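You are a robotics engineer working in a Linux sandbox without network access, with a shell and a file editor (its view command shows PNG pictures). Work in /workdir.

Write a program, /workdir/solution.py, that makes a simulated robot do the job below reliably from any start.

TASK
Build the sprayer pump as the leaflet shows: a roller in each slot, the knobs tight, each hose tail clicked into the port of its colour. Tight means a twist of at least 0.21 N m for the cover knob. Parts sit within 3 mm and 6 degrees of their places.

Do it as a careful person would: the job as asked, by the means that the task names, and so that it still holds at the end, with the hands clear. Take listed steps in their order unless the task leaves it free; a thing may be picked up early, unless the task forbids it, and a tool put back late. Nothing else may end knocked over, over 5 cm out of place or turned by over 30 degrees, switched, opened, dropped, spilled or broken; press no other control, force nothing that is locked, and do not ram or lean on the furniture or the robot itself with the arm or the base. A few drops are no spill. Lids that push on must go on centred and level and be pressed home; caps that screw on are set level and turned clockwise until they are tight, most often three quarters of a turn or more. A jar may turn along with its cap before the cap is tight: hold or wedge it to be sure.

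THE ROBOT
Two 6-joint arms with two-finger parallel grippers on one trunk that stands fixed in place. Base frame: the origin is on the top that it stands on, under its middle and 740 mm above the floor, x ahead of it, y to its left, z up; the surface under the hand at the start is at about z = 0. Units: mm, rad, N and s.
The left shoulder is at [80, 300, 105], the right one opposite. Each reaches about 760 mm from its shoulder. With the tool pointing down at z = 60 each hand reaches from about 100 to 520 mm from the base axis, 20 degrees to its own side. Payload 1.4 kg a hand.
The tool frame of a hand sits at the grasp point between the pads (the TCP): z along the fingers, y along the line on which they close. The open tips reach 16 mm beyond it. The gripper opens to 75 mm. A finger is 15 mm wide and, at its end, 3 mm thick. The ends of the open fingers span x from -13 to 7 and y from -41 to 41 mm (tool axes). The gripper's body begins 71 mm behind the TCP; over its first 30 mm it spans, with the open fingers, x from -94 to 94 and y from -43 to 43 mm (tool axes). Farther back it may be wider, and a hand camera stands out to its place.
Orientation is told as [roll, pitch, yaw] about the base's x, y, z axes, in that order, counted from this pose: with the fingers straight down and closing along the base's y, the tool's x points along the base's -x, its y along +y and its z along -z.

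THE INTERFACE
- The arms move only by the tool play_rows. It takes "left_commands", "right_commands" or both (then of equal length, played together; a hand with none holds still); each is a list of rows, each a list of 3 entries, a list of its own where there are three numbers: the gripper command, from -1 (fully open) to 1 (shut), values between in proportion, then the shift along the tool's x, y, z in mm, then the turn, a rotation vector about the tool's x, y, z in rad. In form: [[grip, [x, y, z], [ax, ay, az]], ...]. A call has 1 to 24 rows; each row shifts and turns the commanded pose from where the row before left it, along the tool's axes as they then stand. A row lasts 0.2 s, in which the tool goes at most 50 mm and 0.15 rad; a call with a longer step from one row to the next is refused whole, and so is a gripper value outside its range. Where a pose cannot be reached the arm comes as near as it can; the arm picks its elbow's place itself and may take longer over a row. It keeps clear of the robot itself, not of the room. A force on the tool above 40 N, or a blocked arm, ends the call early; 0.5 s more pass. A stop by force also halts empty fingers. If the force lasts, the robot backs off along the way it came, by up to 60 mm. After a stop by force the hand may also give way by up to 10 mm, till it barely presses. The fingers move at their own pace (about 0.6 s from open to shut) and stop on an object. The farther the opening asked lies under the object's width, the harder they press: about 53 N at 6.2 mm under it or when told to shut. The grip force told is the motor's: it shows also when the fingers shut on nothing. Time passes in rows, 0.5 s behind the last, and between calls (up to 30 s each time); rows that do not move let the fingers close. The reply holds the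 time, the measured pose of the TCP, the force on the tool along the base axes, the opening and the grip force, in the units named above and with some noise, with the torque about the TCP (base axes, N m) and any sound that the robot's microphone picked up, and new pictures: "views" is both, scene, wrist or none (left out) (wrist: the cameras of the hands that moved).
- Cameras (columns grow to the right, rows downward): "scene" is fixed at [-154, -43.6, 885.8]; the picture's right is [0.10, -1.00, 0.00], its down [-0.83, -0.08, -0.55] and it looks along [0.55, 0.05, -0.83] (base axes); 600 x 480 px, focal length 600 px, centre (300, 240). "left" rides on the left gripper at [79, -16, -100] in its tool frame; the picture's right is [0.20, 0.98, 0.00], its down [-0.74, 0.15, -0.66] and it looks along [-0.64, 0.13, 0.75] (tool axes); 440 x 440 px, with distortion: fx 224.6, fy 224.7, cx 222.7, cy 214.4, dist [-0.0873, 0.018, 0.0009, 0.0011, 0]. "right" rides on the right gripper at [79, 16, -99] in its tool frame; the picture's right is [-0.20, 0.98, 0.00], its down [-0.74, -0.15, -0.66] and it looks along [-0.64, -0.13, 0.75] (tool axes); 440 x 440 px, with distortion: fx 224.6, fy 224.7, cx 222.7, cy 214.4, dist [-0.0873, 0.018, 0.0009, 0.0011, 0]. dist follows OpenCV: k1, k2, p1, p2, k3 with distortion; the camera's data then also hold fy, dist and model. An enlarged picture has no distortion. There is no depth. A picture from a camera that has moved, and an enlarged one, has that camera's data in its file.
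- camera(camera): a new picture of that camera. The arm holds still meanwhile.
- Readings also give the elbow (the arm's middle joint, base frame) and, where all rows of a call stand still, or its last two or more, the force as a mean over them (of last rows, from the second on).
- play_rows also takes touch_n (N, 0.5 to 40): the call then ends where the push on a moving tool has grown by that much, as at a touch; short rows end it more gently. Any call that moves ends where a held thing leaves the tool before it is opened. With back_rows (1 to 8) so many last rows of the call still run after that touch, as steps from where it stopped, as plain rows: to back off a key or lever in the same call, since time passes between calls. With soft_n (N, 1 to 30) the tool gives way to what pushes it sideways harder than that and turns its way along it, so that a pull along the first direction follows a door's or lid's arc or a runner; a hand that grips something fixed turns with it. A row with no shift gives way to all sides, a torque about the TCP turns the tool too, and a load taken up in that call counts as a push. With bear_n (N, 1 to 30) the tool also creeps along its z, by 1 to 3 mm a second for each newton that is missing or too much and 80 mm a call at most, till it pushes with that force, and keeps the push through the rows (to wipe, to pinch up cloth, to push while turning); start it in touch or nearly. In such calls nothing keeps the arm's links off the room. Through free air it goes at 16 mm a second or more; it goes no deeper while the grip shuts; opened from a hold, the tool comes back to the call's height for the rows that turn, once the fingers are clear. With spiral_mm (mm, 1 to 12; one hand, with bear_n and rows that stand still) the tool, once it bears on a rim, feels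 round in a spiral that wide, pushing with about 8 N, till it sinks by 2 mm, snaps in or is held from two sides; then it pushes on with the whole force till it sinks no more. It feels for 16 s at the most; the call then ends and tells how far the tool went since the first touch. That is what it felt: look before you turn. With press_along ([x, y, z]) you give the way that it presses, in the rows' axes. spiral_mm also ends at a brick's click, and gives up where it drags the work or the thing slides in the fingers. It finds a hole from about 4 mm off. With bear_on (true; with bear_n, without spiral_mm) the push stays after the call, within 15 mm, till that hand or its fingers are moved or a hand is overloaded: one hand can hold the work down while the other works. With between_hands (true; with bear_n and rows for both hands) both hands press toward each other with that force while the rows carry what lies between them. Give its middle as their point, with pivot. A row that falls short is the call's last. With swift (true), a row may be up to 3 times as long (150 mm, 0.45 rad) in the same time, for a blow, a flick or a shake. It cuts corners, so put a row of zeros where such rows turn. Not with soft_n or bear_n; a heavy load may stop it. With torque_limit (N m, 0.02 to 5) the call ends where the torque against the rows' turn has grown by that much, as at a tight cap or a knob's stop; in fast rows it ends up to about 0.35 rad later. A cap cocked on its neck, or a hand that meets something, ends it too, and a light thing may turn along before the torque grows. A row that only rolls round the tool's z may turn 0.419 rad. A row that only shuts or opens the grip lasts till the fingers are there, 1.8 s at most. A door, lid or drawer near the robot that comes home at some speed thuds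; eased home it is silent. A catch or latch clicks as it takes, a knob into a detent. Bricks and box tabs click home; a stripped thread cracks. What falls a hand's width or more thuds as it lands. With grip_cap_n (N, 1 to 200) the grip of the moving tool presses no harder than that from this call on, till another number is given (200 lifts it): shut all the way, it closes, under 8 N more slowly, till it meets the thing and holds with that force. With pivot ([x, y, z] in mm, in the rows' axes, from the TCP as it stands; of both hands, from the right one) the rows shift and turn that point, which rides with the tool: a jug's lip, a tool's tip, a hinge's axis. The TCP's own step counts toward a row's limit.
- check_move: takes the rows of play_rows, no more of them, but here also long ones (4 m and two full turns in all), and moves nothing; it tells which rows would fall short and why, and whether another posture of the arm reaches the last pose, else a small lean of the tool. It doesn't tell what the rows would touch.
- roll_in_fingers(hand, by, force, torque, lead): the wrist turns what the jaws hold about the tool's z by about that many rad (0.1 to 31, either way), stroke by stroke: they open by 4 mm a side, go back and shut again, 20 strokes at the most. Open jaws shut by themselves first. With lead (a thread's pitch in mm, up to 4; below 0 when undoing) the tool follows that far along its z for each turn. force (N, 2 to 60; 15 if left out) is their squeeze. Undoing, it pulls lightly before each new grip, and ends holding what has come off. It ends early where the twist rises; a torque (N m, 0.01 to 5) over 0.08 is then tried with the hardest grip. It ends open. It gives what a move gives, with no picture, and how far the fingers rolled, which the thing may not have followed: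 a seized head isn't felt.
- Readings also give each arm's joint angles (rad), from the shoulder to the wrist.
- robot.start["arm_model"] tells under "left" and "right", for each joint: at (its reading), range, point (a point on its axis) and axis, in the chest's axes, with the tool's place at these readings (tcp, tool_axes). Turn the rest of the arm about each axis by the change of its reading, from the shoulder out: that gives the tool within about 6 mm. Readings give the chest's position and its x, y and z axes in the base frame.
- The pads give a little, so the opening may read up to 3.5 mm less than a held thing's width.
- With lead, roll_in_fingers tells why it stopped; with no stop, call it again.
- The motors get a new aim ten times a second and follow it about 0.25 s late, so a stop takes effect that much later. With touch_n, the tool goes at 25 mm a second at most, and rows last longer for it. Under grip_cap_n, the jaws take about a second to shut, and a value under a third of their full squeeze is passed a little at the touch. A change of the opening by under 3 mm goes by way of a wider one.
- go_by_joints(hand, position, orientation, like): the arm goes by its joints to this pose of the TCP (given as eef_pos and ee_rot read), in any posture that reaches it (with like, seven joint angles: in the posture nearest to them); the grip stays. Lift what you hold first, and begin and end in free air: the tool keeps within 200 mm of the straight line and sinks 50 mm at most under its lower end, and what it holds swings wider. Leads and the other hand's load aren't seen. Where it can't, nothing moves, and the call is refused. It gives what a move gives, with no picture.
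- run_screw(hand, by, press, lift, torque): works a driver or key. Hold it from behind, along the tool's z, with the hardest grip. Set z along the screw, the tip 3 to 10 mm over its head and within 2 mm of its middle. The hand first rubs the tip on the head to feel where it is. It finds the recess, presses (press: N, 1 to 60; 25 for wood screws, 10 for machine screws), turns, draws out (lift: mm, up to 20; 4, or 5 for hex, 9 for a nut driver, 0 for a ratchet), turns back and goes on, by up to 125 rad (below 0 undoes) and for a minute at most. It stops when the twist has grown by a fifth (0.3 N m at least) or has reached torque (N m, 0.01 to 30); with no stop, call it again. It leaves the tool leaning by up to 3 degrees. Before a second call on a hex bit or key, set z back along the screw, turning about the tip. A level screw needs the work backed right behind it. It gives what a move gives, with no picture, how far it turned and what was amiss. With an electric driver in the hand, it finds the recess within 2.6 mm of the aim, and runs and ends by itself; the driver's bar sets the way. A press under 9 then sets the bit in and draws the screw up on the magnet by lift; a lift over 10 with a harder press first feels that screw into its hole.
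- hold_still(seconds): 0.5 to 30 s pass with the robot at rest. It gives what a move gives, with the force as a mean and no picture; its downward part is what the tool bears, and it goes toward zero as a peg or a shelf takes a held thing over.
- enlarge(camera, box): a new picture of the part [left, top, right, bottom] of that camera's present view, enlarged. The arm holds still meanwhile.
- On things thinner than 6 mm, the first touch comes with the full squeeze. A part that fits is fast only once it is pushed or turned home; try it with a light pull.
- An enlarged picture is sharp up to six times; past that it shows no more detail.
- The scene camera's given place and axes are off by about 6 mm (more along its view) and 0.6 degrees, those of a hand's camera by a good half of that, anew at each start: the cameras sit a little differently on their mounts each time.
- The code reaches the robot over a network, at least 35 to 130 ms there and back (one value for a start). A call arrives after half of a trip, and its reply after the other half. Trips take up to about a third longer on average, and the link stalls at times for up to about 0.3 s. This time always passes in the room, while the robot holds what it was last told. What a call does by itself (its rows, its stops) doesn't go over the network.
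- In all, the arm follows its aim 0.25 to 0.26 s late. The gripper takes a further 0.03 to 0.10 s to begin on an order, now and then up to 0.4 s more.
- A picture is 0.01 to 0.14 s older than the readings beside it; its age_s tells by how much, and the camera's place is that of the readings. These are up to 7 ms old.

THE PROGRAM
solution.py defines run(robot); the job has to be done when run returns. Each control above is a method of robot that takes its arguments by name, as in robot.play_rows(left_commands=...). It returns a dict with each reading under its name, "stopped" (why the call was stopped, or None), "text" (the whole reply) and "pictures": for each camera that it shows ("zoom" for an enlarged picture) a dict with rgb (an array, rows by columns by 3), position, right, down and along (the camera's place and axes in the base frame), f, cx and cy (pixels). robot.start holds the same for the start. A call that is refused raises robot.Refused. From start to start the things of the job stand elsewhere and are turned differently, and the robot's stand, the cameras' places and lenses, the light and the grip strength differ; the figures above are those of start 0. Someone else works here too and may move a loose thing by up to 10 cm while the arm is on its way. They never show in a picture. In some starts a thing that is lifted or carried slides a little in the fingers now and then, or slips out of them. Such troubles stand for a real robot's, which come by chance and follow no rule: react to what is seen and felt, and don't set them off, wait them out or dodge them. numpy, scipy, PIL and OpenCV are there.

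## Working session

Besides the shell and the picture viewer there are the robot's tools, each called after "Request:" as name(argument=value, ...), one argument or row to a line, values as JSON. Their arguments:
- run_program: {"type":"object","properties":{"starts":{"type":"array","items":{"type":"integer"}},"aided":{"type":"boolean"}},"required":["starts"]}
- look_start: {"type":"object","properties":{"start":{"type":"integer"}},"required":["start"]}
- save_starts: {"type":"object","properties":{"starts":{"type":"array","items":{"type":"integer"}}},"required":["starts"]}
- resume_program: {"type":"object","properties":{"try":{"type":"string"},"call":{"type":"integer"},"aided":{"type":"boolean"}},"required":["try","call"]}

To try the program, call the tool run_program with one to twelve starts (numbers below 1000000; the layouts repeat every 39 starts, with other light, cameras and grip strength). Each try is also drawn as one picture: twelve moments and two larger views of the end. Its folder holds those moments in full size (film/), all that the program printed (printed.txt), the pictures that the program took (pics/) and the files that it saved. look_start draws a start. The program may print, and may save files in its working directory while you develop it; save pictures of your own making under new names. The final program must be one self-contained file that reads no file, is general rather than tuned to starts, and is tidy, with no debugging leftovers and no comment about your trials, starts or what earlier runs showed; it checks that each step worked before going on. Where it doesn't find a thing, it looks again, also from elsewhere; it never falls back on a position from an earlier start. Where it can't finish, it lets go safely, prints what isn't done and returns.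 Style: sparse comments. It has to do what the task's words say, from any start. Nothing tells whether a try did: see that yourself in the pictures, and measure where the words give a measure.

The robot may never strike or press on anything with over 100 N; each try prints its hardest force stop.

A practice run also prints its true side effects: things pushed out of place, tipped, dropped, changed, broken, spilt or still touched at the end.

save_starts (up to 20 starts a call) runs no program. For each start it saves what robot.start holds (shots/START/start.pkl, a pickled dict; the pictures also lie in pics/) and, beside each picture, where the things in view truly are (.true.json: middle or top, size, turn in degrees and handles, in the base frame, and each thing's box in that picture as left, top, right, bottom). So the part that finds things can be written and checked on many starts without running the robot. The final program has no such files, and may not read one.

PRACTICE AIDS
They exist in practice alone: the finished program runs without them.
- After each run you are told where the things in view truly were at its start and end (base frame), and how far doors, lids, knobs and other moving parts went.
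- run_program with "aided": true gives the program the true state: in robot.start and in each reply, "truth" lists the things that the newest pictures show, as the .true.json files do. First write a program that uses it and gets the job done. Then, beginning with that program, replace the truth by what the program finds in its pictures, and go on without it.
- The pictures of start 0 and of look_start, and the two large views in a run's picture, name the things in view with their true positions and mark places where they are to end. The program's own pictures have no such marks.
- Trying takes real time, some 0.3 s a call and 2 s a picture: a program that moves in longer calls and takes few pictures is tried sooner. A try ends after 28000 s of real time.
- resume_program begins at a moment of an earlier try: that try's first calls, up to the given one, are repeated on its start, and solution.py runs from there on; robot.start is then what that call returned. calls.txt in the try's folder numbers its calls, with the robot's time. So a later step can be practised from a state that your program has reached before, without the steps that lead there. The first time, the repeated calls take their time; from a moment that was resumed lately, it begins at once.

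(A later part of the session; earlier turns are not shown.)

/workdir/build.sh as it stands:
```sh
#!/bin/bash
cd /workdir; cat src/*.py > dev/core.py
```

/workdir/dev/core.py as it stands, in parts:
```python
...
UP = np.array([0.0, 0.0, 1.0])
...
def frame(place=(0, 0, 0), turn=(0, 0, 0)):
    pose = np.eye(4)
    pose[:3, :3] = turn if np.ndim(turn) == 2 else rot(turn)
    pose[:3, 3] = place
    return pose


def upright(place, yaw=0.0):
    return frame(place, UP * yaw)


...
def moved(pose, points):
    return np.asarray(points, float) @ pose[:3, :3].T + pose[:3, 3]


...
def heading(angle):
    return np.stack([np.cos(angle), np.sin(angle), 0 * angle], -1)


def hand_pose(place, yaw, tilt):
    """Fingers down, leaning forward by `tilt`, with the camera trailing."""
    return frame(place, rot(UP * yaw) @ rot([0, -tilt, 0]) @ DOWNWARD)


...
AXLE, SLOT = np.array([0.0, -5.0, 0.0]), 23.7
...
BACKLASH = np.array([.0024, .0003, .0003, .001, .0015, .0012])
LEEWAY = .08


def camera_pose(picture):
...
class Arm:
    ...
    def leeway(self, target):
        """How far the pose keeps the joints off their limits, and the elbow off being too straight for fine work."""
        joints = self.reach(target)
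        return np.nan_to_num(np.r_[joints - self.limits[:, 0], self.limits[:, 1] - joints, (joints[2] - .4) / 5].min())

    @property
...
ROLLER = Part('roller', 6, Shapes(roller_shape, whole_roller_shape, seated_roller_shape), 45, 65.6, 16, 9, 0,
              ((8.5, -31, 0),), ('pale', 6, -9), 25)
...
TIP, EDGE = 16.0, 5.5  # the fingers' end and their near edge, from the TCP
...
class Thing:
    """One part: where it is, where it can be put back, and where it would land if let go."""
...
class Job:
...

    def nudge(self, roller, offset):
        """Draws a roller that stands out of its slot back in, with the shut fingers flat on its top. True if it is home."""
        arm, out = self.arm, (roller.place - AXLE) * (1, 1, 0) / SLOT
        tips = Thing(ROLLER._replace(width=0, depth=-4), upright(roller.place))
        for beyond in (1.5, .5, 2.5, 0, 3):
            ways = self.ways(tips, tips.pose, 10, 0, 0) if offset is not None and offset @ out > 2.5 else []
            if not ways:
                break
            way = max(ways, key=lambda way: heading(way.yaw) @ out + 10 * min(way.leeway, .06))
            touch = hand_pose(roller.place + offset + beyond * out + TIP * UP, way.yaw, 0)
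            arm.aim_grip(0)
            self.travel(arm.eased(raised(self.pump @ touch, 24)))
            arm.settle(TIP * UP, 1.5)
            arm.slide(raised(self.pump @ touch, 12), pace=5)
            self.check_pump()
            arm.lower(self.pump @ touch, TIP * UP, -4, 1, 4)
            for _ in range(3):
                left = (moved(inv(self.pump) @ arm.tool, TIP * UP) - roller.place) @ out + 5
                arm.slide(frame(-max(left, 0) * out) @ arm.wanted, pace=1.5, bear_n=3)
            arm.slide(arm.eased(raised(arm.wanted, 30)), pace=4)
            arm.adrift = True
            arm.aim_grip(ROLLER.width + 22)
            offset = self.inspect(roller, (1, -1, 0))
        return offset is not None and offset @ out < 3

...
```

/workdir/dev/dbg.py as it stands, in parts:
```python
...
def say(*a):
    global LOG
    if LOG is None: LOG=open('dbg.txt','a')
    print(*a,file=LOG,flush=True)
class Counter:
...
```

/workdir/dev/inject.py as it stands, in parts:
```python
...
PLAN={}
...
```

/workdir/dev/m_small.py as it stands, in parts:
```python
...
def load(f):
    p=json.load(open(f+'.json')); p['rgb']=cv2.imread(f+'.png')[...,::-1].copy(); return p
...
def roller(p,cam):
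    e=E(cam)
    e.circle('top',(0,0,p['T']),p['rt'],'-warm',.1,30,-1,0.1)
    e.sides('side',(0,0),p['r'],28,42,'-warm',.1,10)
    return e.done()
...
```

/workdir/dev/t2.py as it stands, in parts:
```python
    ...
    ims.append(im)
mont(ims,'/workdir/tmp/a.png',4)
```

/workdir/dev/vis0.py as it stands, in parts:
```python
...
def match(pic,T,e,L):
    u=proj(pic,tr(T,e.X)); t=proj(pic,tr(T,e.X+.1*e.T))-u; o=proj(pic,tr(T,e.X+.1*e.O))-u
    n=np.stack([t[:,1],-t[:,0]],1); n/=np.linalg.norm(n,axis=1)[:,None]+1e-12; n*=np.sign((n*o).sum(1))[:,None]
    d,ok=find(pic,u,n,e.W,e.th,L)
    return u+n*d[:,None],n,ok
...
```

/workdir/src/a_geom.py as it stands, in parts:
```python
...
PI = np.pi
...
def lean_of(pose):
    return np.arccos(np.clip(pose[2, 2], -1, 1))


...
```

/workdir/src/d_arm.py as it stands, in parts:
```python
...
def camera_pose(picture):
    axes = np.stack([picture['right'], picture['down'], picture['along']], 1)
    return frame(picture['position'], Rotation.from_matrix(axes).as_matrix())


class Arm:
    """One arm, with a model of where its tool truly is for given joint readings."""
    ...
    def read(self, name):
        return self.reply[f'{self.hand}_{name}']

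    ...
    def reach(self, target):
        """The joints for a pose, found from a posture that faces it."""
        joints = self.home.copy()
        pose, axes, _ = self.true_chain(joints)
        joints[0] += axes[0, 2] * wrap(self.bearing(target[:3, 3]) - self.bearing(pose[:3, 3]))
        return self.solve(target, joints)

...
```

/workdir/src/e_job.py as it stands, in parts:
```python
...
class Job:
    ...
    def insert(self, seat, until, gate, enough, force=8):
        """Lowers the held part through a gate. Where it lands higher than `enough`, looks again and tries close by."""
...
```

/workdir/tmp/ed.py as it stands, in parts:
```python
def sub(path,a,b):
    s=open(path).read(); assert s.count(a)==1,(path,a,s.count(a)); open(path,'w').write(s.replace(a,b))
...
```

```bash
cd /workdir && f=runs/053_start76/dbg.txt; grep -E "STEP|NUDGE" $f | tr '\n' ';'; echo; n=$(grep -n "STEP knob 1" $f | cut -d: -f1); sed -n "$n,\$p" $f | grep -E "^ ?[0-9 ]{3,4} +[0-9]|FAIL|PLAN|ANCHOR" | sed -n 2,31p | cut -c1-150; cat dev/inject.py; grep -c "^NUDGE " runs/0{44,46,48,50,53}*/dbg.txt | grep -v ":0"; grep -h "^NUDGE" runs/0{44,46,48,50,53}*/dbg.txt | paste - - | tr '\n' ';'; ls runs/0{44,46,48,50,53}*/dbg.txt | wc -l; sed -n 1,30p src/b_shapes.py; grep -n -A16 "def hand_hulls" src/b_shapes.py
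```

```text
STEP rotor call 51 t 81 12:38:56;STEP roller 1 call 108 t 140 12:40:22;STEP roller 2 call 155 t 190 12:41:33;STEP roller 3 call 199 t 242 12:42:45;STEP roller 4 call 240 t 284 12:43:48;NUDGE 2.6;NUDGED True;STEP roller 5 call 313 t 362 12:45:42;STEP roller 6 call 546 t 566 12:51:00;STEP cover call 593 t 616 12:52:12;STEP bearing call 657 t 678 12:53:59;STEP knob 1 call 703 t 719 12:55:43;STEP knob 2 call 863 t 1001 13:10:02;STEP knob 3 call 987 t 1256 13:21:40;STEP green hose tail call 1119 t 1517 13:33:09;STEP red hose tail call 1165 t 1565 13:34:43;
 704  723.7 n15 tip  148.5 -80.5  78.8 lag  -0.7  -1.5   0.8 |  -0.7   0.6  -0.3 F   3.1   7.1   2.9 Tz -0.02 s0 1.0 w 53.4 0.1  
 706  725.2 n3  tip  149.8 -80.8  50.0 lag  -1.0  -1.9   4.3 |  -0.6   0.4  -0.2 F  -0.1  -0.2   2.2 Tz -0.05 s0 1.0 w 53.4 0.1  
 707  726.1 n1  tip  150.8 -77.9  44.6 lag  -0.1   1.0  -1.1 |  -0.6   0.4  -0.2 F  -3.5  -6.4  -2.2 Tz 0.02 s0 0.6 w 53.4 0.0  
 709  727.3 n2  tip  151.0 -79.6  29.1 lag   0.2  -0.8   0.4 |  -1.1   0.7  -0.5 F  -0.8  -1.4   3.1 Tz -0.04 s0 1.0 w 53.4 0.1  
 710  728.2 n1  tip  151.5 -78.8  26.3 lag   0.7  -0.1  -2.4 |  -0.6   0.4  -0.1 F   3.3   6.0  -0.1 Tz -0.07 s0 -0.2 w 53.4 0.1  
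 711  729.0 n1  tip  151.4 -77.1  27.3 lag   0.6   1.4  -1.4 |  -0.0   0.2  -0.0 F   2.2   6.6   1.1 Tz -0.05 s0 -1.0 w 53.4 0.1  
 712  729.9 n1  tip  151.2 -77.6  29.1 lag   0.4   0.8   0.4 |   0.3   0.1  -0.0 F   3.5   5.8   0.2 Tz -0.02 s0 -1.0 w 53.4 0.0  
 714  731.6 n3  tip  150.9 -78.0  28.8 lag   0.0   0.4   0.1 |   0.2  -0.0  -0.0 F   3.6   5.5   0.5 Tz 0.02 s0 -1.0 w 29.1 58.8  
 715  732.8 n3  foot 152.8 -75.3  34.1 lag   1.9   2.9  -1.9 |   0.7  -0.3  -0.1 F   0.9   2.3  -3.2 Tz 0.01 s0 -1.0 w 29.1 59.2  
 718  741.3 n35 foot   2.8  76.2 144.7 lag   3.4  15.0   5.7 |   3.9   0.2  -1.1 F   0.5  -4.4  -2.9 Tz -0.05 s0 -1.0 w 29.1 59.5  
 720  742.8 n3  foot   2.4  66.9 111.6 lag   2.9   8.5   2.8 |   2.1  -0.0  -0.7 F   0.5 -10.7  -6.3 Tz -0.08 s0 -1.0 w 29.1 58.6  
 721  743.7 n1  foot   1.4  67.2 109.8 lag   1.9   8.9   1.0 |   2.0   0.0  -0.3 F   0.1 -11.8  -6.6 Tz -0.09 s0 -1.0 w 29.1 59.3  
 722  744.6 n1  foot  -0.2  56.0 104.9 lag   0.1  -1.2  -3.9 |  -0.0  -0.2   0.1 F  -0.9  10.0   1.7 Tz -0.10 s0 -1.0 w 29.1 59.0  
 723  745.4 n1  foot  -0.4  54.4 106.7 lag   0.1  -2.9  -2.1 |   0.0  -0.1   0.2 F  -0.1   8.7   1.4 Tz -0.06 s0 -1.0 w 29.1 59.3  
 724  746.3 n1  foot  -0.7  55.5 108.9 lag  -0.2  -2.1   0.1 |   0.5  -0.0   0.2 F  -1.1  -3.9  -4.5 Tz -0.04 s0 -1.0 w 29.1 58.8  
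 725  747.3 n2  foot  -3.1  78.6 103.7 lag  -2.6  20.0   4.8 |   5.9   0.3   0.1 F   0.4 -12.4 -10.0 Tz -0.07 s0 -1.0 w 29.1 59.6  
 728  748.5 n1  foot  -2.3  66.3 105.4 lag  -1.8   8.4   9.2 |   4.7   0.1   0.1 F  -0.8   8.7   0.1 Tz -0.09 s0 -0.2 w 29.1 59.9  
 729  749.4 n1  foot  -1.2  60.8 102.3 lag  -0.7   3.4   8.6 |   3.7   0.1   0.1 F  -0.0  10.2   0.3 Tz -0.06 s0 -0.2 w 29.1 59.3  
 730  750.4 n1  foot  -2.0  60.2 101.3 lag  -1.5   2.9  10.0 |   3.4   0.1   0.2 F  -0.1   7.8   0.1 Tz -0.03 s0 0.6 w 29.1 58.6  
 731  751.2 n1  foot  -0.7  55.0  97.5 lag  -0.3  -1.7   8.8 |   2.3   0.0   0.2 F  -0.1  10.5   1.4 Tz -0.01 s0 1.0 w 29.1 58.9  
 732  752.1 n1  foot  -0.4  54.1  96.1 lag  -0.0  -2.4   9.4 |   2.1  -0.0   0.2 F  -1.0   9.0   1.6 Tz -0.06 s0 0.2 w 29.1 58.9  
 733  753.0 n1  foot  -0.2  50.8  93.3 lag   0.2  -5.3   8.7 |   1.3  -0.0   0.3 F  -1.5  11.1   2.4 Tz -0.09 s0 0.2 w 29.1 59.1  
 734  753.8 n1  foot  -1.1  51.4  93.4 lag  -0.7  -4.8  10.8 |   1.5  -0.0   0.3 F  -0.4   3.1   0.0 Tz -0.08 s0 1.0 w 29.1 58.8  
 735  754.7 n1  foot   0.0  49.9  90.6 lag   0.3  -6.0  10.5 |   0.9  -0.2   0.3 F  -0.3   5.5   1.0 Tz -0.02 s0 1.0 w 29.1 58.9  
 736  755.6 n1  foot  -0.3  51.4  89.9 lag   0.0  -4.6  12.2 |   1.1  -0.1   0.3 F   1.2 -10.9  -5.3 Tz -0.02 s0 1.0 w 29.1 58.3  
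 737  756.5 n1  foot  -1.3  55.2  89.7 lag  -0.9  -1.0  12.0 |   1.5  -0.1   0.2 F  -0.4 -12.2  -6.0 Tz 0.02 s0 1.0 w 29.1 59.4  
 738  757.3 n1  foot  -0.2  55.6  89.8 lag   0.2  -0.7  12.1 |   1.5  -0.0   0.2 F  -0.2 -12.2  -5.9 Tz 0.00 s0 1.0 w 29.1 59.1  
 739  758.2 n1  foot  -0.2  53.7  86.2 lag   0.2  -2.2  10.9 |   0.9   0.0   0.2 F  -0.5   6.6   3.1 Tz -0.06 s0 1.0 w 29.1 59.1  
 740  759.1 n1  foot  -0.5  54.3  84.7 lag   0.0  -1.6  11.2 |   0.9   0.2   0.3 F   0.5   7.4   4.0 Tz -0.05 s0 1.0 w 29.1 58.7  
 741  759.9 n1  foot   0.1  54.7  84.0 lag   0.6  -1.3  12.1 |   1.1   0.0   0.3 F   0.3  12.0   8.6 Tz -0.08 s0 0.2 w 29.1 59.3  
"""dev only: faults of my own making, to exercise the recovery paths"""
import os, dbg, core
from dbg import *
START=int(os.getcwd().split('start')[-1]) if 'start' in os.getcwd() else -1
PLAN={}
STEP=[None]; DONE=set()
_at=core.Job.attempt
def at(s,name,step): STEP[0]=name; return _at(s,name,step)
core.Job.attempt=at
def due(kind):
    for k in PLAN.get(START,[]):
        if k[0]==STEP[0] and k[1]==kind and k not in DONE: return k
_lower=core.Job.lower
def lower(s,seat,until,gate=-9,force=8):
    k=due('drop') or due('fail')
    if k and until<k[2]:
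        DONE.add(k); h=_lower(s,seat,k[2],gate,force); say('INJECT',k,h)
        if k[1]=='drop': s.arm.open_to(s.held.part.width+6)
        raise Failure('injected '+k[1])
    return _lower(s,seat,until,gate,force)
core.Job.lower=lower
_rel=core.Job.release
def rel(s,seat):
    k=due('stray')
    if k:
        DONE.add(k); out=(seat[:3,3]-AXLE)*(1,1,0); out/=norm(out); say('INJECT',k)
        s.arm.slide(frame(out*k[2])@s.arm.true_chain(s.arm.goal)[0],pace=3); s.arm.settle(s.foot,1)
    k=due('unlatch')
    if k:
        DONE.add(k); say('INJECT',k); s.arm.slide(raised(s.arm.tool,k[2]),pace=3)
    return _rel(s,seat)
core.Job.release=rel
_rg=core.Job.regrip; N=[0]
def rg(s,*a):
    k=due('regrip'); r=_rg(s,*a)
    if k:
        N[0]+=1
        if N[0]>=k[2]: DONE.add(k); N[0]=0; say('INJECT',k); raise Failure('injected')
    return r
core.Job.regrip=rg
runs/044_start39/dbg.txt:2
runs/044_start40/dbg.txt:2
runs/044_start41/dbg.txt:2
runs/044_start42/dbg.txt:2
runs/044_start43/dbg.txt:1
runs/044_start44/dbg.txt:3
runs/044_start45/dbg.txt:1
runs/044_start48/dbg.txt:1
runs/048_start30/dbg.txt:1
runs/048_start58/dbg.txt:1
runs/050_start73/dbg.txt:1
runs/053_start76/dbg.txt:1
runs/053_start91/dbg.txt:1
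runs/053_start92/dbg.txt:1
NUDGE 5.2	NUDGED True;NUDGE 5.8	NUDGED True;NUDGE 4.3	NUDGED True;NUDGE 10.0	NUDGED True;NUDGE 3.6	NUDGED True;NUDGE 8.6	NUDGED True;NUDGE 3.3	NUDGED True;NUDGE 10.0	NUDGED True;NUDGE 3.9	NUDGED True;NUDGE 5.5	NUDGED True;NUDGE 4.2	NUDGED True;NUDGE 6.1	NUDGED True;NUDGE 2.5	NUDGED True;NUDGE 3.6	NUDGED True;NUDGE 5.0	NUDGED True;NUDGE 4.8	NUDGED True;NUDGE 6.1	NUDGED True;NUDGE 2.6	NUDGED True;NUDGE 3.6	NUDGED False;NUDGE 4.0	NUDGED True;49
# ---------------------------------------------------------------- shapes

# Weights on log(r, g, b) that are higher inside an edge than outside it.
HUES = dict(any=(0, 0, 0), blue=(-1, 0, 1), warm=(1, 0, -1), red=(1, -1, 0), unred=(-1, 1, 0),
            green=(-.5, 1, -.5), ungreen=(.5, -1, .5), yellow=(.5, .5, -1),
            pale=(0, 0, 1), light=(.33, .34, .33), dark=(-.33, -.34, -.33))
NEAR, FAR = 1, -1

FLOOR, PORT, RIM, EAR, STUD, BOSS = 34.6, 56.6, 66.2, 76.3, 85.0, 91.2
AXLE, SLOT = np.array([0.0, -5.0, 0.0]), 23.7
STUDS = 55 * heading(np.radians([90, 210, 330]))
PORTS = dict(green=np.array([-86.0, 0, 0]), red=np.array([86.0, 0, 0]))


class Outline:
    """The edges of a thing that show from `eye`, in the thing's own frame."""

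    def __init__(self, eye):
        self.eye = eye
        self.rows = np.zeros((0, 13))

    def facing(self, points, out):
        sight = (self.eye - points)[..., :2]
        return (sight * out[..., :2]).sum(-1) / (norm(sight, axis=-1) + 1e-9)

    def add(self, points, along, out, hue, contrast, side=0, beyond=0.0):
        rows = np.zeros((len(points), 13))
        rows[:, :3], rows[:, 3:6], rows[:, 6:9], rows[:, 9:] = points, along, out, (*HUES[hue], contrast)
        if side:
            rows = rows[self.facing(points, rows[:, 6:9]) * side > beyond]
236:def hand_hulls(width):
237-    """Convex pieces of the fingers and the gripper's body, in the tool frame."""
238-    cuts = ((15, -4, 3), (-12, -28, 7.5), (-55, -62, 25))
239-    hulls = [[(x, s * (width / 2 + t), z) for z, back, thick in cuts[i:i + 2] for x in (5.5, back) for t in (0, thick)]
240-             for s in (-1, 1) for i in (0, 1)]
241-    hulls.append([(x, y, z) for x in (-90, 12) for y in (-60, 60) for z in (-52, -100)])
242-    return [np.array(hull, float) for hull in hulls]
243-
244-
```

```bash
cd /workdir && cat > tmp/lag.py <<'E'
import re,glob,numpy as np,collections
for f in sorted(glob.glob('runs/05[03]*/dbg.txt')):
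    step=None; C=collections.Counter(); mx=0; calls={}
    txt=open(f).read().split('\n')
    off=[l for l in txt if l.startswith('  cal')][-1].split('off')[1].split('back')[0]
    for l in txt:
        if l.startswith('STEP'): step=l[5:].split(' call')[0]
        m=re.match(r'\s*(\d+)\s+([\d.]+) n(\d+)\s+(foot|tip )(.*)lag(.*)\|(.*)F',l)
        if m and step:
            a=np.array(m[7].split(),float); t=np.hypot(*a[:2]); mx=max(mx,t)
            if t>2.5: C[step]+=1
    print(f[5:17],off,'max %.1f'%mx,dict(C))
E
python3 tmp/lag.py; f=runs/053_start76/dbg.txt; n=$(grep -n "STEP roller 5" $f | cut -d: -f1); sed -n "$n,\$p" $f | grep -E "^ ?[0-9 ]{3,4} +[0-9]|FAIL|PLAN|RET lower|ERR" | sed -n '1p;12,62p' | cut -c1-150;  sed -n "$n,\$p" $f | awk '/STEP roller 6/{exit} {print}' | grep -E "RET lower|ERR" | tr '\n' ';'
```

```text
050_start33/  [-0.76  1.69 -0.29  2.5  -0.2   0.87]  max 2.9 {'rotor': 2}
050_start37/  [-1.74  1.46 -0.86  7.56  1.95  0.97]  max 4.2 {'rotor': 2, 'roller 4': 1, 'knob 1': 1, 'green hose tail': 1}
050_start65/  [-1.6   0.72 -0.46  2.99 -1.4  -3.76]  max 3.0 {'rotor': 2}
050_start66/  [ 1.45  0.57 -1.22 -3.07 -0.26  2.17]  max 2.9 {'rotor': 1}
050_start67/  [-0.69  1.05 -0.96  3.36  2.83 -2.65]  max 2.8 {'rotor': 2}
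050_start68/  [-0.39  0.78 -0.32  1.15 -0.26 -0.45]  max 2.9 {'rotor': 2}
050_start69/  [-1.23  1.01 -0.23  3.86  0.35 -0.55]  max 3.0 {'rotor': 2, 'knob 1': 1}
050_start70/  [ 0.8   0.56 -0.1  -1.6   0.43  2.01]  max 3.3 {'rotor': 3}
050_start72/  [-0.81  1.43  0.17  2.43 -0.12  0.81]  max 3.0 {'rotor': 2}
050_start73/  [-1.33  1.    0.51  3.69 -0.08  0.37]  max 2.6 {'rotor': 2}
050_start74/  [ 0.23  0.84  0.02 -1.47  0.05 -1.74]  max 3.3 {'rotor': 3}
050_start75/  [-1.05  1.09 -0.21  1.42 -0.71 -4.03]  max 3.2 {'rotor': 2}
053_start76/  [-1.72  1.37 -0.89  7.45  2.06  0.99]  max 6.5 {'roller 4': 2, 'roller 5': 19, 'knob 1': 11, 'red hose tail': 1}
053_start88/  [-1.07  1.   -0.    2.3  -0.89 -1.03]  max 2.9 {'rotor': 2}
053_start89/  [ 0.57  0.88 -0.27  0.25  1.95  1.71]  max 3.0 {'rotor': 2}
053_start90/  [-0.27  0.63  0.36  0.42 -1.26  1.99]  max 2.9 {'rotor': 2}
053_start91/  [ 2.13  0.9  -0.82 -5.63  0.08  1.6 ]  max 3.6 {'rotor': 2}
053_start92/  [ 0.78  0.87  0.62 -2.38  0.32  1.26]  max 3.3 {'rotor': 3, 'roller 6': 2}
053_start93/  [-0.05  0.92 -0.02  0.37 -0.64  2.01]  max 2.9 {'rotor': 1}
053_start94/  [ 1.64  0.8  -0.35 -3.21  1.88  1.64]  max 3.2 {'rotor': 2}
053_start95/  [0.32 0.51 0.01 0.3  2.28 0.13]  max 2.8 {'rotor': 2}
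053_start96/  [-0.58  0.35 -0.13  1.37 -0.7  -0.28]  max 2.8 {'rotor': 2}
053_start97/  [-1.11  1.16 -0.22  2.8   0.95 -3.12]  max 3.1 {'rotor': 2}
053_start98/  [-0.4   0.79 -0.15  2.86  1.08  1.92]  max 3.0 {'rotor': 2}
PLAN roller (-215.32 -34.53 45.00 yaw -0.0 lean 0.00 0.00) -> (11.63 15.82 65.60 yaw -37.5 lean 0.00 0.00) tilt 0.00 swing 0.05 -0.02 room -8.6 cpu 0.
 327  376.6 n3  tip  -218.0 -31.6  36.9 lag  -0.0   0.4  -0.7 |  -0.0  -0.0   0.3 F   0.9  -1.2   0.2 Tz 0.04 s0 -1.0 w 14.5 59.3  
 328  377.9 n3  foot -221.0 -29.4  39.5 lag  -2.5   2.5   2.2 |   1.1   0.7   0.0 F   6.9 -10.1  -3.1 Tz -0.03 s0 -1.0 w 14.5 58.9  
 330  382.4 n18 foot  10.0  38.5 140.2 lag  -1.4  15.5   0.9 |   3.4   0.2   0.7 F   0.1  -2.3  -3.4 Tz 0.08 s0 1.0 w 14.5 59.2  
 332  384.2 n5  foot  11.3  30.9  88.7 lag  -0.3  13.5   0.4 |   3.3   0.1   0.6 F  -0.8 -12.3  -6.3 Tz -0.02 s0 1.0 w 14.5 59.5  
 333  385.2 n1  foot  11.5  26.3  84.9 lag  -0.2   9.7  -3.4 |   2.2  -0.0   0.2 F  -0.4  -5.9  -6.3 Tz 0.01 s0 1.0 w 14.5 59.1  
 334  386.1 n1  foot  11.4  16.1  85.6 lag  -0.3   0.3  -2.6 |   0.9  -0.1   0.2 F  -0.2   9.3   0.9 Tz 0.07 s0 1.0 w 14.5 59.5  
 335  387.1 n2  foot  11.6  15.2  79.2 lag  -0.2   0.1   0.9 |   1.6  -0.1   0.1 F  -0.2 -12.2  -6.7 Tz 0.05 s0 1.0 w 14.5 58.9  
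  ERR roller ahead 0.65 aside -0.25 z 0.50
 339  388.6 n1  foot  12.3  13.3  77.1 lag  -0.0  -1.5   0.9 |   1.1  -0.4   0.3 F   0.0   2.5   0.1 Tz 0.03 s0 1.0 w 14.5 59.1  
 340  389.4 n1  foot  12.1  11.6  75.4 lag  -0.2  -2.9   1.7 |   0.6  -0.4   0.3 F  -0.8   2.1   0.8 Tz 0.04 s0 1.0 w 14.5 58.5  
 341  390.3 n1  foot  12.1  10.9  73.9 lag  -0.1  -3.5   2.6 |   0.4  -0.3   0.3 F  -0.3  -1.1   0.5 Tz 0.05 s0 1.0 w 14.5 59.0  
 342  391.2 n1  foot  13.3   9.9  72.0 lag   1.1  -4.2   3.1 |  -0.1  -0.3   0.0 F  -0.5  -1.1   0.3 Tz 0.05 s0 1.0 w 14.5 59.0  
 343  392.1 n1  foot  13.1   6.1  68.6 lag   0.9  -7.4   2.1 |  -1.0  -0.2   0.1 F   0.7  10.5   4.6 Tz -0.01 s0 0.6 w 14.5 59.1  
 344  392.9 n1  foot  13.3   9.3  69.9 lag   1.1  -4.6   3.4 |  -0.4  -0.2   0.0 F   0.6   2.0   1.8 Tz 0.00 s0 -1.0 w 14.5 58.7  
 345  393.8 n1  foot  12.5  15.0  69.8 lag   0.3   0.6   3.3 |   0.4  -0.2   0.1 F   0.1 -10.7  -5.3 Tz 0.04 s0 -1.0 w 14.5 59.2  
 346  394.6 n1  foot  11.9  15.1  69.4 lag  -0.3   0.8   2.9 |   0.3  -0.2   0.2 F   0.6  -9.8  -2.9 Tz 0.01 s0 -0.2 w 14.5 59.3  
 347  395.5 n1  foot  12.1  13.7  68.0 lag  -0.1  -0.4   1.5 |  -0.0  -0.2   0.2 F   0.9   5.3   1.0 Tz 0.07 s0 -1.0 w 14.5 59.4  
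 348  396.4 n1  foot  11.9  12.8  67.2 lag  -0.3  -1.2   2.8 |  -0.3  -0.2   0.2 F   0.3   1.0   0.3 Tz 0.06 s0 -0.2 w 14.5 58.8  
 349  397.2 n1  foot  11.9  13.9  67.9 lag  -0.3  -0.2   3.5 |  -0.1  -0.2   0.2 F   1.0 -10.7  -4.2 Tz 0.01 s0 -0.2 w 14.5 59.5  
 350  398.1 n1  foot  12.1  12.6  66.1 lag  -0.0  -1.3   4.2 |  -0.4  -0.2   0.2 F   1.3   9.8   8.6 Tz -0.03 s0 -0.2 w 14.5 58.8  
 351  399.0 n1  foot  12.3  12.6  65.9 lag   0.2  -1.2   4.0 |  -0.4  -0.2   0.1 F   0.1 -11.1  -4.3 Tz 0.01 s0 -0.2 w 14.5 59.0  
 352  399.9 n1  foot  11.9  12.5  65.5 lag  -0.3  -1.3   6.2 |  -0.4  -0.2   0.2 F   1.1  -8.7   1.8 Tz 0.04 s0 -0.2 w 14.5 59.2  
 353  400.7 n1  foot  12.0  13.0  64.8 lag  -0.1  -1.1   7.5 |  -0.0  -0.2   0.2 F   0.4   0.0   8.4 Tz 0.05 s0 -0.2 w 14.5 59.9  
 354  401.6 n1  foot  12.0  13.0  64.8 lag  -0.1  -1.1   7.6 |  -0.0  -0.2   0.2 F   0.1   0.1   7.9 Tz 0.05 s0 -0.2 w 14.5 58.6  
 355  402.4 n1  foot  12.2  13.0  64.5 lag   0.1  -1.1   7.6 |  -0.0  -0.2   0.2 F   0.7  -1.2   8.1 Tz 0.05 s0 -1.0 w 14.5 58.6  
 356  403.3 n1  foot  12.4  13.5  64.4 lag   0.2  -0.6   7.8 |  -0.0  -0.2   0.2 F   0.8  -9.2   5.9 Tz 0.03 s0 -1.0 w 14.5 58.8  
 357  404.2 n1  foot  12.3  13.4  64.4 lag   0.1  -0.7   8.6 |  -0.1  -0.2   0.2 F   0.7  -9.1   5.8 Tz 0.08 s0 -1.0 w 14.5 59.4  
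  RET lower 29.323176888473675
 358  405.8 n5  foot  11.6  39.7  77.6 lag  -0.5  22.5  -0.0 |   4.8  -0.0  -0.0 F   0.9 -13.7  -7.9 Tz 0.03 s0 -1.0 w 14.5 58.9  
 359  406.9 n1  foot  11.7  36.9  74.8 lag  -0.5  20.2   0.2 |   4.0  -0.2   0.0 F   0.5   2.0   0.2 Tz 0.04 s0 -1.0 w 14.5 59.2  
  ERR roller ahead 0.20 aside -0.11 z 0.34
 362  408.1 n1  foot  12.2  13.3  70.0 lag  -1.1  -1.9  -2.1 |  -0.0  -0.2   0.3 F   0.0   8.6   0.5 Tz 0.06 s0 0.6 w 14.5 59.1  
 363  409.0 n1  foot  12.7  16.2  72.6 lag  -0.6   0.5   0.6 |   0.8  -0.1   0.2 F  -0.9  -7.1  -4.5 Tz 0.04 s0 0.6 w 14.5 58.9  
 364  409.8 n1  foot  12.6  13.0  70.0 lag  -0.7  -2.2   0.4 |  -0.1  -0.1   0.2 F  -0.4   6.1   2.1 Tz 0.00 s0 1.0 w 14.5 58.7  
 365  410.7 n1  foot  12.7  16.1  71.4 lag  -0.6   0.5   1.9 |   0.6  -0.2   0.1 F  -0.1 -10.6  -5.6 Tz 0.05 s0 1.0 w 14.5 59.4  
 366  411.5 n1  foot  12.5  16.0  71.6 lag  -0.8   0.4   2.1 |   0.6  -0.1   0.2 F   0.3  -0.2   0.4 Tz 0.04 s0 1.0 w 14.5 59.0  
 367  412.4 n1  foot  13.0  11.0  67.2 lag  -0.2  -3.8   0.1 |  -0.6  -0.1   0.1 F   0.1   8.2   2.3 Tz -0.03 s0 1.0 w 14.5 59.3  
 368  413.3 n1  foot  13.4   8.5  66.7 lag   0.1  -6.0   1.3 |  -1.1  -0.1   0.1 F  -0.4   9.7   3.7 Tz 0.05 s0 1.0 w 14.5 59.1  
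 369  414.2 n1  foot  13.4  11.9  67.2 lag   0.1  -3.0   3.5 |  -0.5  -0.1   0.1 F   0.2 -10.3  -4.8 Tz 0.06 s0 1.0 w 14.5 59.2  
 370  415.1 n1  foot  13.4  12.2  66.5 lag   0.1  -2.6   5.2 |  -0.6  -0.1   0.1 F  -0.6  -2.3   1.6 Tz 0.03 s0 1.0 w 14.5 58.6  
 371  415.9 n1  foot  13.3  12.6  65.1 lag   0.1  -2.3   6.1 |  -0.5  -0.0   0.1 F  -0.7  -2.0   4.5 Tz 0.01 s0 1.0 w 14.5 59.5  
 372  416.8 n1  foot  12.7  12.8  64.9 lag  -0.5  -2.0   7.4 |  -0.5  -0.0   0.1 F  -0.7  -5.7   4.7 Tz 0.00 s0 0.6 w 14.5 58.9  
 373  417.6 n1  foot  13.2  13.4  64.6 lag  -0.0  -1.5   8.6 |  -0.5  -0.0   0.0 F  -1.2 -15.5   1.9 Tz 0.05 s0 1.0 w 14.5 59.4  
 374  418.5 n1  foot  13.6  13.3  64.2 lag   0.4  -1.7  10.4 |  -0.4  -0.0   0.0 F  -0.5   5.3  15.4 Tz 0.01 s0 1.0 w 14.5 58.8  
 375  419.4 n1  foot  13.7  13.6  64.2 lag   0.5  -1.3   9.4 |  -0.4  -0.0  -0.0 F  -0.2  -9.4   6.7 Tz 0.09 s0 -0.2 w 14.5 58.7  
 376  420.2 n1  foot  13.2  15.0  64.3 lag   0.0   0.0  10.6 |  -0.4  -0.0   0.0 F   0.7 -14.6   3.2 Tz 0.02 s0 0.2 w 14.5 58.8  
 377  421.1 n1  foot  13.5  14.5  63.7 lag   0.3  -0.6  11.9 |  -0.1  -0.0  -0.0 F   0.1   4.4  17.2 Tz -0.04 s0 -0.2 w 14.5 58.6  
 378  422.0 n1  foot  13.1  14.8  63.7 lag  -0.1  -0.3  10.9 |  -0.2  -0.0   0.1 F  -0.3  -8.6   9.5 Tz -0.03 s0 -0.2 w 14.5 59.0  
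  RET lower 27.62756325339341
 379  423.8 n6  foot  12.7  44.7  79.5 lag  -0.5  25.9   1.0 |   5.7   0.1  -0.0 F  -0.3 -14.1  -8.3 Tz 0.02 s0 -0.2 w 14.5 59.1  
 380  424.7 n1  foot  12.7  43.1  77.7 lag  -0.5  24.6   2.2 |   5.1   0.1  -0.0 F   0.6  -0.9   0.2 Tz -0.03 s0 -0.2 w 14.5 59.1  
  ERR roller ahead 0.65 aside -0.25 z 0.50;  RET lower 29.323176888473675;  ERR roller ahead 0.20 aside -0.11 z 0.34;  RET lower 27.62756325339341;  ERR roller ahead 1.02 aside 0.25 z 0.81;  RET lower 27.94683973846881;  ERR roller ahead 0.22 aside -0.07 z 0.77;  RET lower 28.181745290534508;  ERR roller ahead 0.26 aside -0.46 z 0.69;  RET lower 28.37662597699277;  ERR roller ahead 0.54 aside 0.22 z 0.26;  RET lower 28.683516273994194;  ERR roller ahead -0.16 aside 0.18 z 0.42;  RET lower 29.216925934486852;  ERR roller ahead 0.25 aside -0.61 z 0.47;  RET lower 27.933045728620684;  ERR roller ahead 0.25 aside -0.14 z 0.57;  RET lower 10.994426933715104;
```

```bash
cd /workdir && ls shots | head -3; cat > tmp/wrist.py <<'E'
import sys,glob,pickle,numpy as np
sys.path.insert(0,'/workdir/dev'); from core import *
np.set_printoptions(precision=3,suppress=True,linewidth=180)
class R: pass
r=R(); r.start=pickle.load(open(sorted(glob.glob('shots/*/start.pkl'))[0],'rb'))
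arm=Arm(r,'left'); print(arm.limits.T)
for d in ('053_start76','050_start37','050_start69','050_start73','050_start67','053_start98','053_start93','053_start91'):
    Q=[]
    for f in sorted(glob.glob(f'runs/{d}/v/*.pkl')):
        p=pickle.load(open(f,'rb'))[0]; T=camera_pose(p)@inv(arm.told_mount); Q.append(arm.reach(T))
    if not Q: print(d,'none'); continue
    Q=np.array(Q); off=[l for l in open(f'runs/{d}/dbg.txt') if l.startswith('  cal')][-1].split('off')[1].split('back')[0]
    print(d,off,np.sort(Q[:,3])[::-1][[0,1,2,4,8,12,16,24,32,48,64]])
E
python3 tmp/wrist.py
```

```text
0
1
10
[[-2.583 -1.536  0.035 -1.536  0.035 -2.059]
 [ 3.019  2.059  3.054  1.536  3.107  2.059]]
053_start76  [-1.72  1.37 -0.89  7.45  2.06  0.99]  [1.447 1.442 1.44  1.434 1.421 1.415 1.411 1.401 1.397 1.389 1.38 ]
050_start37  [-1.74  1.46 -0.86  7.56  1.95  0.97]  [1.44  1.439 1.437 1.431 1.419 1.414 1.4   1.394 1.389 1.359 1.308]
050_start69  [-1.23  1.01 -0.23  3.86  0.35 -0.55]  [1.473 1.473 1.454 1.453 1.448 1.437 1.433 1.415 1.409 1.388 1.366]
050_start73  [-1.33  1.    0.51  3.69 -0.08  0.37]  [1.463 1.463 1.455 1.445 1.442 1.433 1.426 1.412 1.404 1.374 1.359]
050_start67  [-0.69  1.05 -0.96  3.36  2.83 -2.65]  [1.484 1.484 1.46  1.454 1.451 1.442 1.44  1.424 1.413 1.371 1.349]
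053_start98  [-0.4   0.79 -0.15  2.86  1.08  1.92]  [1.504 1.503 1.458 1.443 1.433 1.431 1.426 1.419 1.398 1.384 1.36 ]
053_start93  [-0.05  0.92 -0.02  0.37 -0.64  2.01]  [1.504 1.504 1.45  1.448 1.44  1.433 1.432 1.426 1.418 1.403 1.381]
053_start91  [ 2.13  0.9  -0.82 -5.63  0.08  1.6 ]  [1.52  1.52  1.493 1.487 1.454 1.445 1.436 1.431 1.42  1.408 1.398]
```

```bash
cd /workdir && cat > tmp/off.py <<'E'
import re,glob,numpy as np
R=[]
for f in sorted(glob.glob('runs/05[03]*/dbg.txt')+glob.glob('runs/048*/dbg.txt')):
    L=open(f).read().split('\n')
    for a,b in zip(L,L[1:]):
        if a.startswith('  SEAT roller [') and b.startswith('  SEATT'):
            o=np.array(a.split('[')[1].strip(' ]').split(),float)[:2]; t=np.array(b.split('true [')[1].split(']')[0].split(),float)[:2]-(0,-4.9)
            R.append((o@t/np.linalg.norm(t),np.linalg.norm(t)-23.7))
R=np.array(R); print(len(R),'err',(R[:,0]-R[:,1]).mean().round(2),(R[:,0]-R[:,1]).std().round(2)); print(np.histogram(R[:,0],[-3,0,1,1.5,2,2.2,2.5,3,20])[0]); print(R[R.max(1)>1.8].round(1).tolist())
E
python3 tmp/off.py; cat tmp/ed.py; python3 - <<'E'
import sys; sys.path.insert(0,'/workdir/tmp'); from ed import *
sub(A,'''        """How far the pose keeps the joints off their limits, and the elbow off being too straight for fine work."""
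        joints = self.reach(target)
        return np.nan_to_num(np.r_[joints - self.limits[:, 0], self.limits[:, 1] - joints, (joints[2] - .4) / 5].min())
''','''        """How far the pose keeps the joints off their limits and stops, and the elbow off being too straight."""
        joints, (low, high) = self.reach(target), self.limits.T
        low, high = np.maximum(low, low - OVERRUN - self.offsets), np.minimum(high, high + OVERRUN - self.offsets)
        return np.nan_to_num(np.r_[joints - low, high - joints, (joints[2] - .4) / 5].min())
''')
sub(A,'''LEEWAY = .08
''','''LEEWAY = .08
OVERRUN = .035  # from the end of a joint's told range to its mechanical stop
''')
sub(J,'''    def nudge(self, roller, offset):
        """Draws a roller that stands out of its slot back in, with the shut fingers flat on its top. True if it is home."""
        arm, out = self.arm, (roller.place - AXLE) * (1, 1, 0) / SLOT
        tips = Thing(ROLLER._replace(width=0, depth=-4), upright(roller.place))
        for beyond in (1.5, .5, 2.5, 0, 3):
            ways = self.ways(tips, tips.pose, 10, 0, 0) if offset is not None and offset @ out > 2.5 else []
            if not ways:
                break
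            way = max(ways, key=lambda way: heading(way.yaw) @ out + 10 * min(way.leeway, .06))
            touch = hand_pose(roller.place + offset + beyond * out + TIP * UP, way.yaw, 0)
''','''    def plan_nudge(self, roller, out):
        """The tool's pose from a roller's top: flat on it, or else leaning, with the lower edge on its outer side."""
        tips = Thing(ROLLER._replace(width=0, depth=-4), upright(roller.place))
        for tilt in np.arange(8) * .04:
            ways = self.ways(tips, tips.pose, 10, tilt, 0)
            if ways:
                yaw = max(ways, key=lambda way: heading(way.yaw) @ out + 10 * min(way.leeway, .06)).yaw
                return hand_pose(4 * out, yaw, tilt) @ frame((-EDGE, 0, -TIP)) if tilt else hand_pose(TIP * UP, yaw, 0)

    def nudge(self, roller, offset):
        """Draws a roller that stands out of its slot back in, with the shut fingers on its top. True if it is home."""
        arm, out = self.arm, (roller.place - AXLE) * (1, 1, 0) / SLOT
        for beyond in (1.5, .5, 2.5, 0, 3):
            stance = self.plan_nudge(roller, out) if offset is not None and offset @ out > 2.5 else None
            if stance is None:
                break
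            touch = frame(roller.place + offset + beyond * out) @ stance
''')
sub(J,'''                left = (moved(inv(self.pump) @ arm.tool, TIP * UP) - roller.place) @ out + 5
''','''                left = (moved(inv(self.pump) @ arm.tool - stance, TIP * UP) - roller.place) @ out + 5
''')
E
./build.sh; diff dev/core.py final_049.py | wc -l; (timeout 500 python3 dev/mock.py 2>&1 | tail -5); sed -n 1,40p dev/mock.py
```

```text
222 err 0.2 0.64
[ 82 104  14  13   2   0   1   6]
[[4.9, 5.3], [2.0, 2.1], [1.3, 1.9], [1.9, 1.2], [4.8, 5.3], [4.8, 5.3], [2.2, 2.1], [1.9, 0.2], [1.7, 1.9], [1.8, 2.1], [1.8, 1.8], [1.7, 2.4], [6.1, 6.3], [2.6, 3.2], [1.8, -0.4], [1.5, 1.9], [3.5, 3.6], [4.1, 3.1], [1.8, 2.4], [1.9, 0.2]]
def sub(path,a,b):
    s=open(path).read(); assert s.count(a)==1,(path,a,s.count(a)); open(path,'w').write(s.replace(a,b))
def between(path,a,b,new):
    s=open(path).read(); i=s.index(a); j=s.index(b,i); open(path,'w').write(s[:i]+new+s[j:])
A='/workdir/src/d_arm.py'; J='/workdir/src/e_job.py'; V='/workdir/src/c_vision.py'; B='/workdir/src/b_shapes.py'; G='/workdir/src/a_geom.py'; D='/workdir/dev/dbg.py'
42
import sys,os,pickle; sys.path.insert(0,'/workdir/dev'); os.makedirs('/tmp/mock',exist_ok=True); os.chdir('/tmp/mock'); open('dbg.txt','w')
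import dbg; dbg.SAVE=False
from dbg import *
class Fake:
    class Refused(Exception): pass
    start={}
    def __init__(s): s.t=0; s.w=75; s.k=0; s.tz=.1
    def reply(s,stop=None,text=''):
        a=s.job.arm; q=a.solve(s.pose,s.q,a.chain); s.q=q; ang=np.zeros(len(a.used)); ang[a.used]=q
        return dict(clock=s.t,left_eef_pos=s.pose[:3,3],left_ee_rot=Rotation.from_matrix(s.pose[:3,:3]@DOWNWARD).as_euler('xyz'),left_force=[0,0,2],left_torque=[0,0,s.tz],left_grip_width=s.w,left_grip_force=0,stopped=stop,text=text,**{'left_joint angles':ang})
    def play_rows(s,left_commands,**o):
        assert 0<len(left_commands)<=24
        for g,d,r in left_commands:
            assert norm(d)<=50 and (norm(r)<=.15 or o.get('swift')),(d,r); s.pose=s.pose@frame(d,r); s.t+=.2
        s.t+=.7; s.w=(1-g)*37.5 if g<1 else s.want-1.5
        if 'torque_limit' in o:
            s.k+=1; s.tz=.1
            if s.k%5==0: s.tz=.6; return s.reply('torque')
        return s.reply(text='heard: snap\n')
    def go_by_joints(s,hand,position,orientation,like): return s.reply()
    def enlarge(s,camera,box):
        C=s.pose@s.job.arm.told_mount
        return dict(pictures=dict(zoom=dict(rgb=np.zeros((440,440,3),np.uint8),f=500,cx=220,cy=220,position=C[:3,3],right=C[:3,0],down=C[:3,1],along=C[:3,2])))
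    def camera(s,camera): return dict(pictures=dict(scene=dict(rgb=np.zeros((9,9,3),np.uint8))))
def make(path='/workdir/runs/024_start1/ck_survey.pkl'):
    f=Fake(); job=restore(f,path); f.job=job; f.pose=job.arm.told(); f.q=job.arm.motors
    fresh=core.Job.__new__(core.Job)
    job.arm.least,job.arm.sound=-np.inf,''
    job.arm.adrift=True; job.flaws=[]
    for t in job.loose: t.home,t.landing,t.offset=t.pose,None,0
    _c=core.Arm.clasp
    def clasp(s,w,*a,**k): f.want=w; return _c(s,w,*a,**k)
    core.Arm.clasp=clasp
    core.fit=lambda sights,prior,*a,**k: Fit(prior,.9,200)
    core.View.search=lambda s,shape,pose,*a:[(.9,frame((3.5,0,0))@pose if shape is seated_roller_shape else pose)]
    core.seek=lambda view,part,place,radius,yaws=None: Fit(upright(place,0 if yaws is None else yaws[0]),.9,200)
    return job
if __name__=='__main__':
    job=make()
    for name,step in job.steps():
```

```bash
cd /workdir && python3 - <<'E'
import sys; sys.path.insert(0,'/workdir/tmp'); from ed import *
sub(J,"left = (moved(inv(self.pump) @ arm.tool - stance, TIP * UP) - roller.place) @ out + 5","left = (moved(inv(self.pump) @ arm.tool, TIP * UP) - moved(stance, TIP * UP) - roller.place) @ out + 5")
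sub(J,"offset @ out > 2.5 else None","offset @ out > 2.2 else None")
E
./build.sh; sed -n 40,50p dev/mock.py; timeout 500 python3 dev/mock.py; echo rc $?; grep -E "STEP|NUDGE|FAIL" /tmp/mock/dbg.txt | tr '\n' ';' | cut -c1-900
cat > solution.py <<'E'
import sys; sys.path.insert(0,'/workdir/dev')
from dbg import *
import inject
S=inject.START
inject.PLAN[S]=[] if S==76 else [('roller 3','stray',4.5),('roller 4','stray',4.5),('roller 5','stray',4 if S%2 else 9),('roller 6','stray',9 if S%2 else 4.5)][(2 if S in(88,90,93) else 0):]
FORCE={88:.04,90:.08,93:.16}.get(S,0)
_w=core.Job.ways
def ways(s,thing,pose,rise,tilt,*a): return [] if thing.part.width==0 and tilt<FORCE-.001 else _w(s,thing,pose,rise,tilt,*a)
core.Job.ways=ways
_p=core.Job.plan_nudge
def pn(s,r,out):
    T=_p(s,r,out); say('STANCE',None if T is None else 'tilt %.2f along %.2f'%(PI-lean_of(T),-T[:3,0]@out)); return T
core.Job.plan_nudge=pn
_s=core.Job.steps
core.Job.steps=lambda s:_s(s)[:10 if S==76 else 7]
_r=core.Job.regrip; K=[0]
class Enough(Exception): pass
def rg(s,*a):
    r=_r(s,*a); K[0]+=1
    if K[0]>3: raise Enough
    return r
core.Job.regrip=rg
def run(robot):
    try: core.run(Counter(robot))
    except Enough: print('test ends')
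E
```

```text
    for name,step in job.steps():
        job.attempt(name,step)
    job.travel(job.lookout(job.arm.bearing(MID)+.5))
rc 0
STEP rotor call 49 t 99 13:42:05;STEP roller 1 call 90 t 37 13:42:10;STEP roller 2 call 125 t 75 13:42:11;STEP roller 3 call 163 t 120 13:42:12;NUDGE 3.5;NUDGED False;STEP roller 4 call 327 t 348 13:42:14;STEP roller 5 call 363 t 382 13:42:16;STEP roller 6 call 400 t 422 13:42:17;STEP cover call 436 t 458 13:42:19;STEP bearing call 485 t 503 13:42:21;STEP knob 1 call 526 t 539 13:42:23;STEP knob 2 call 588 t 625 13:42:26;STEP knob 3 call 651 t 726 13:42:27;STEP green hose tail call 715 t 839 13:42:28;STEP red hose tail call 749 t 873 13:42:30;
```

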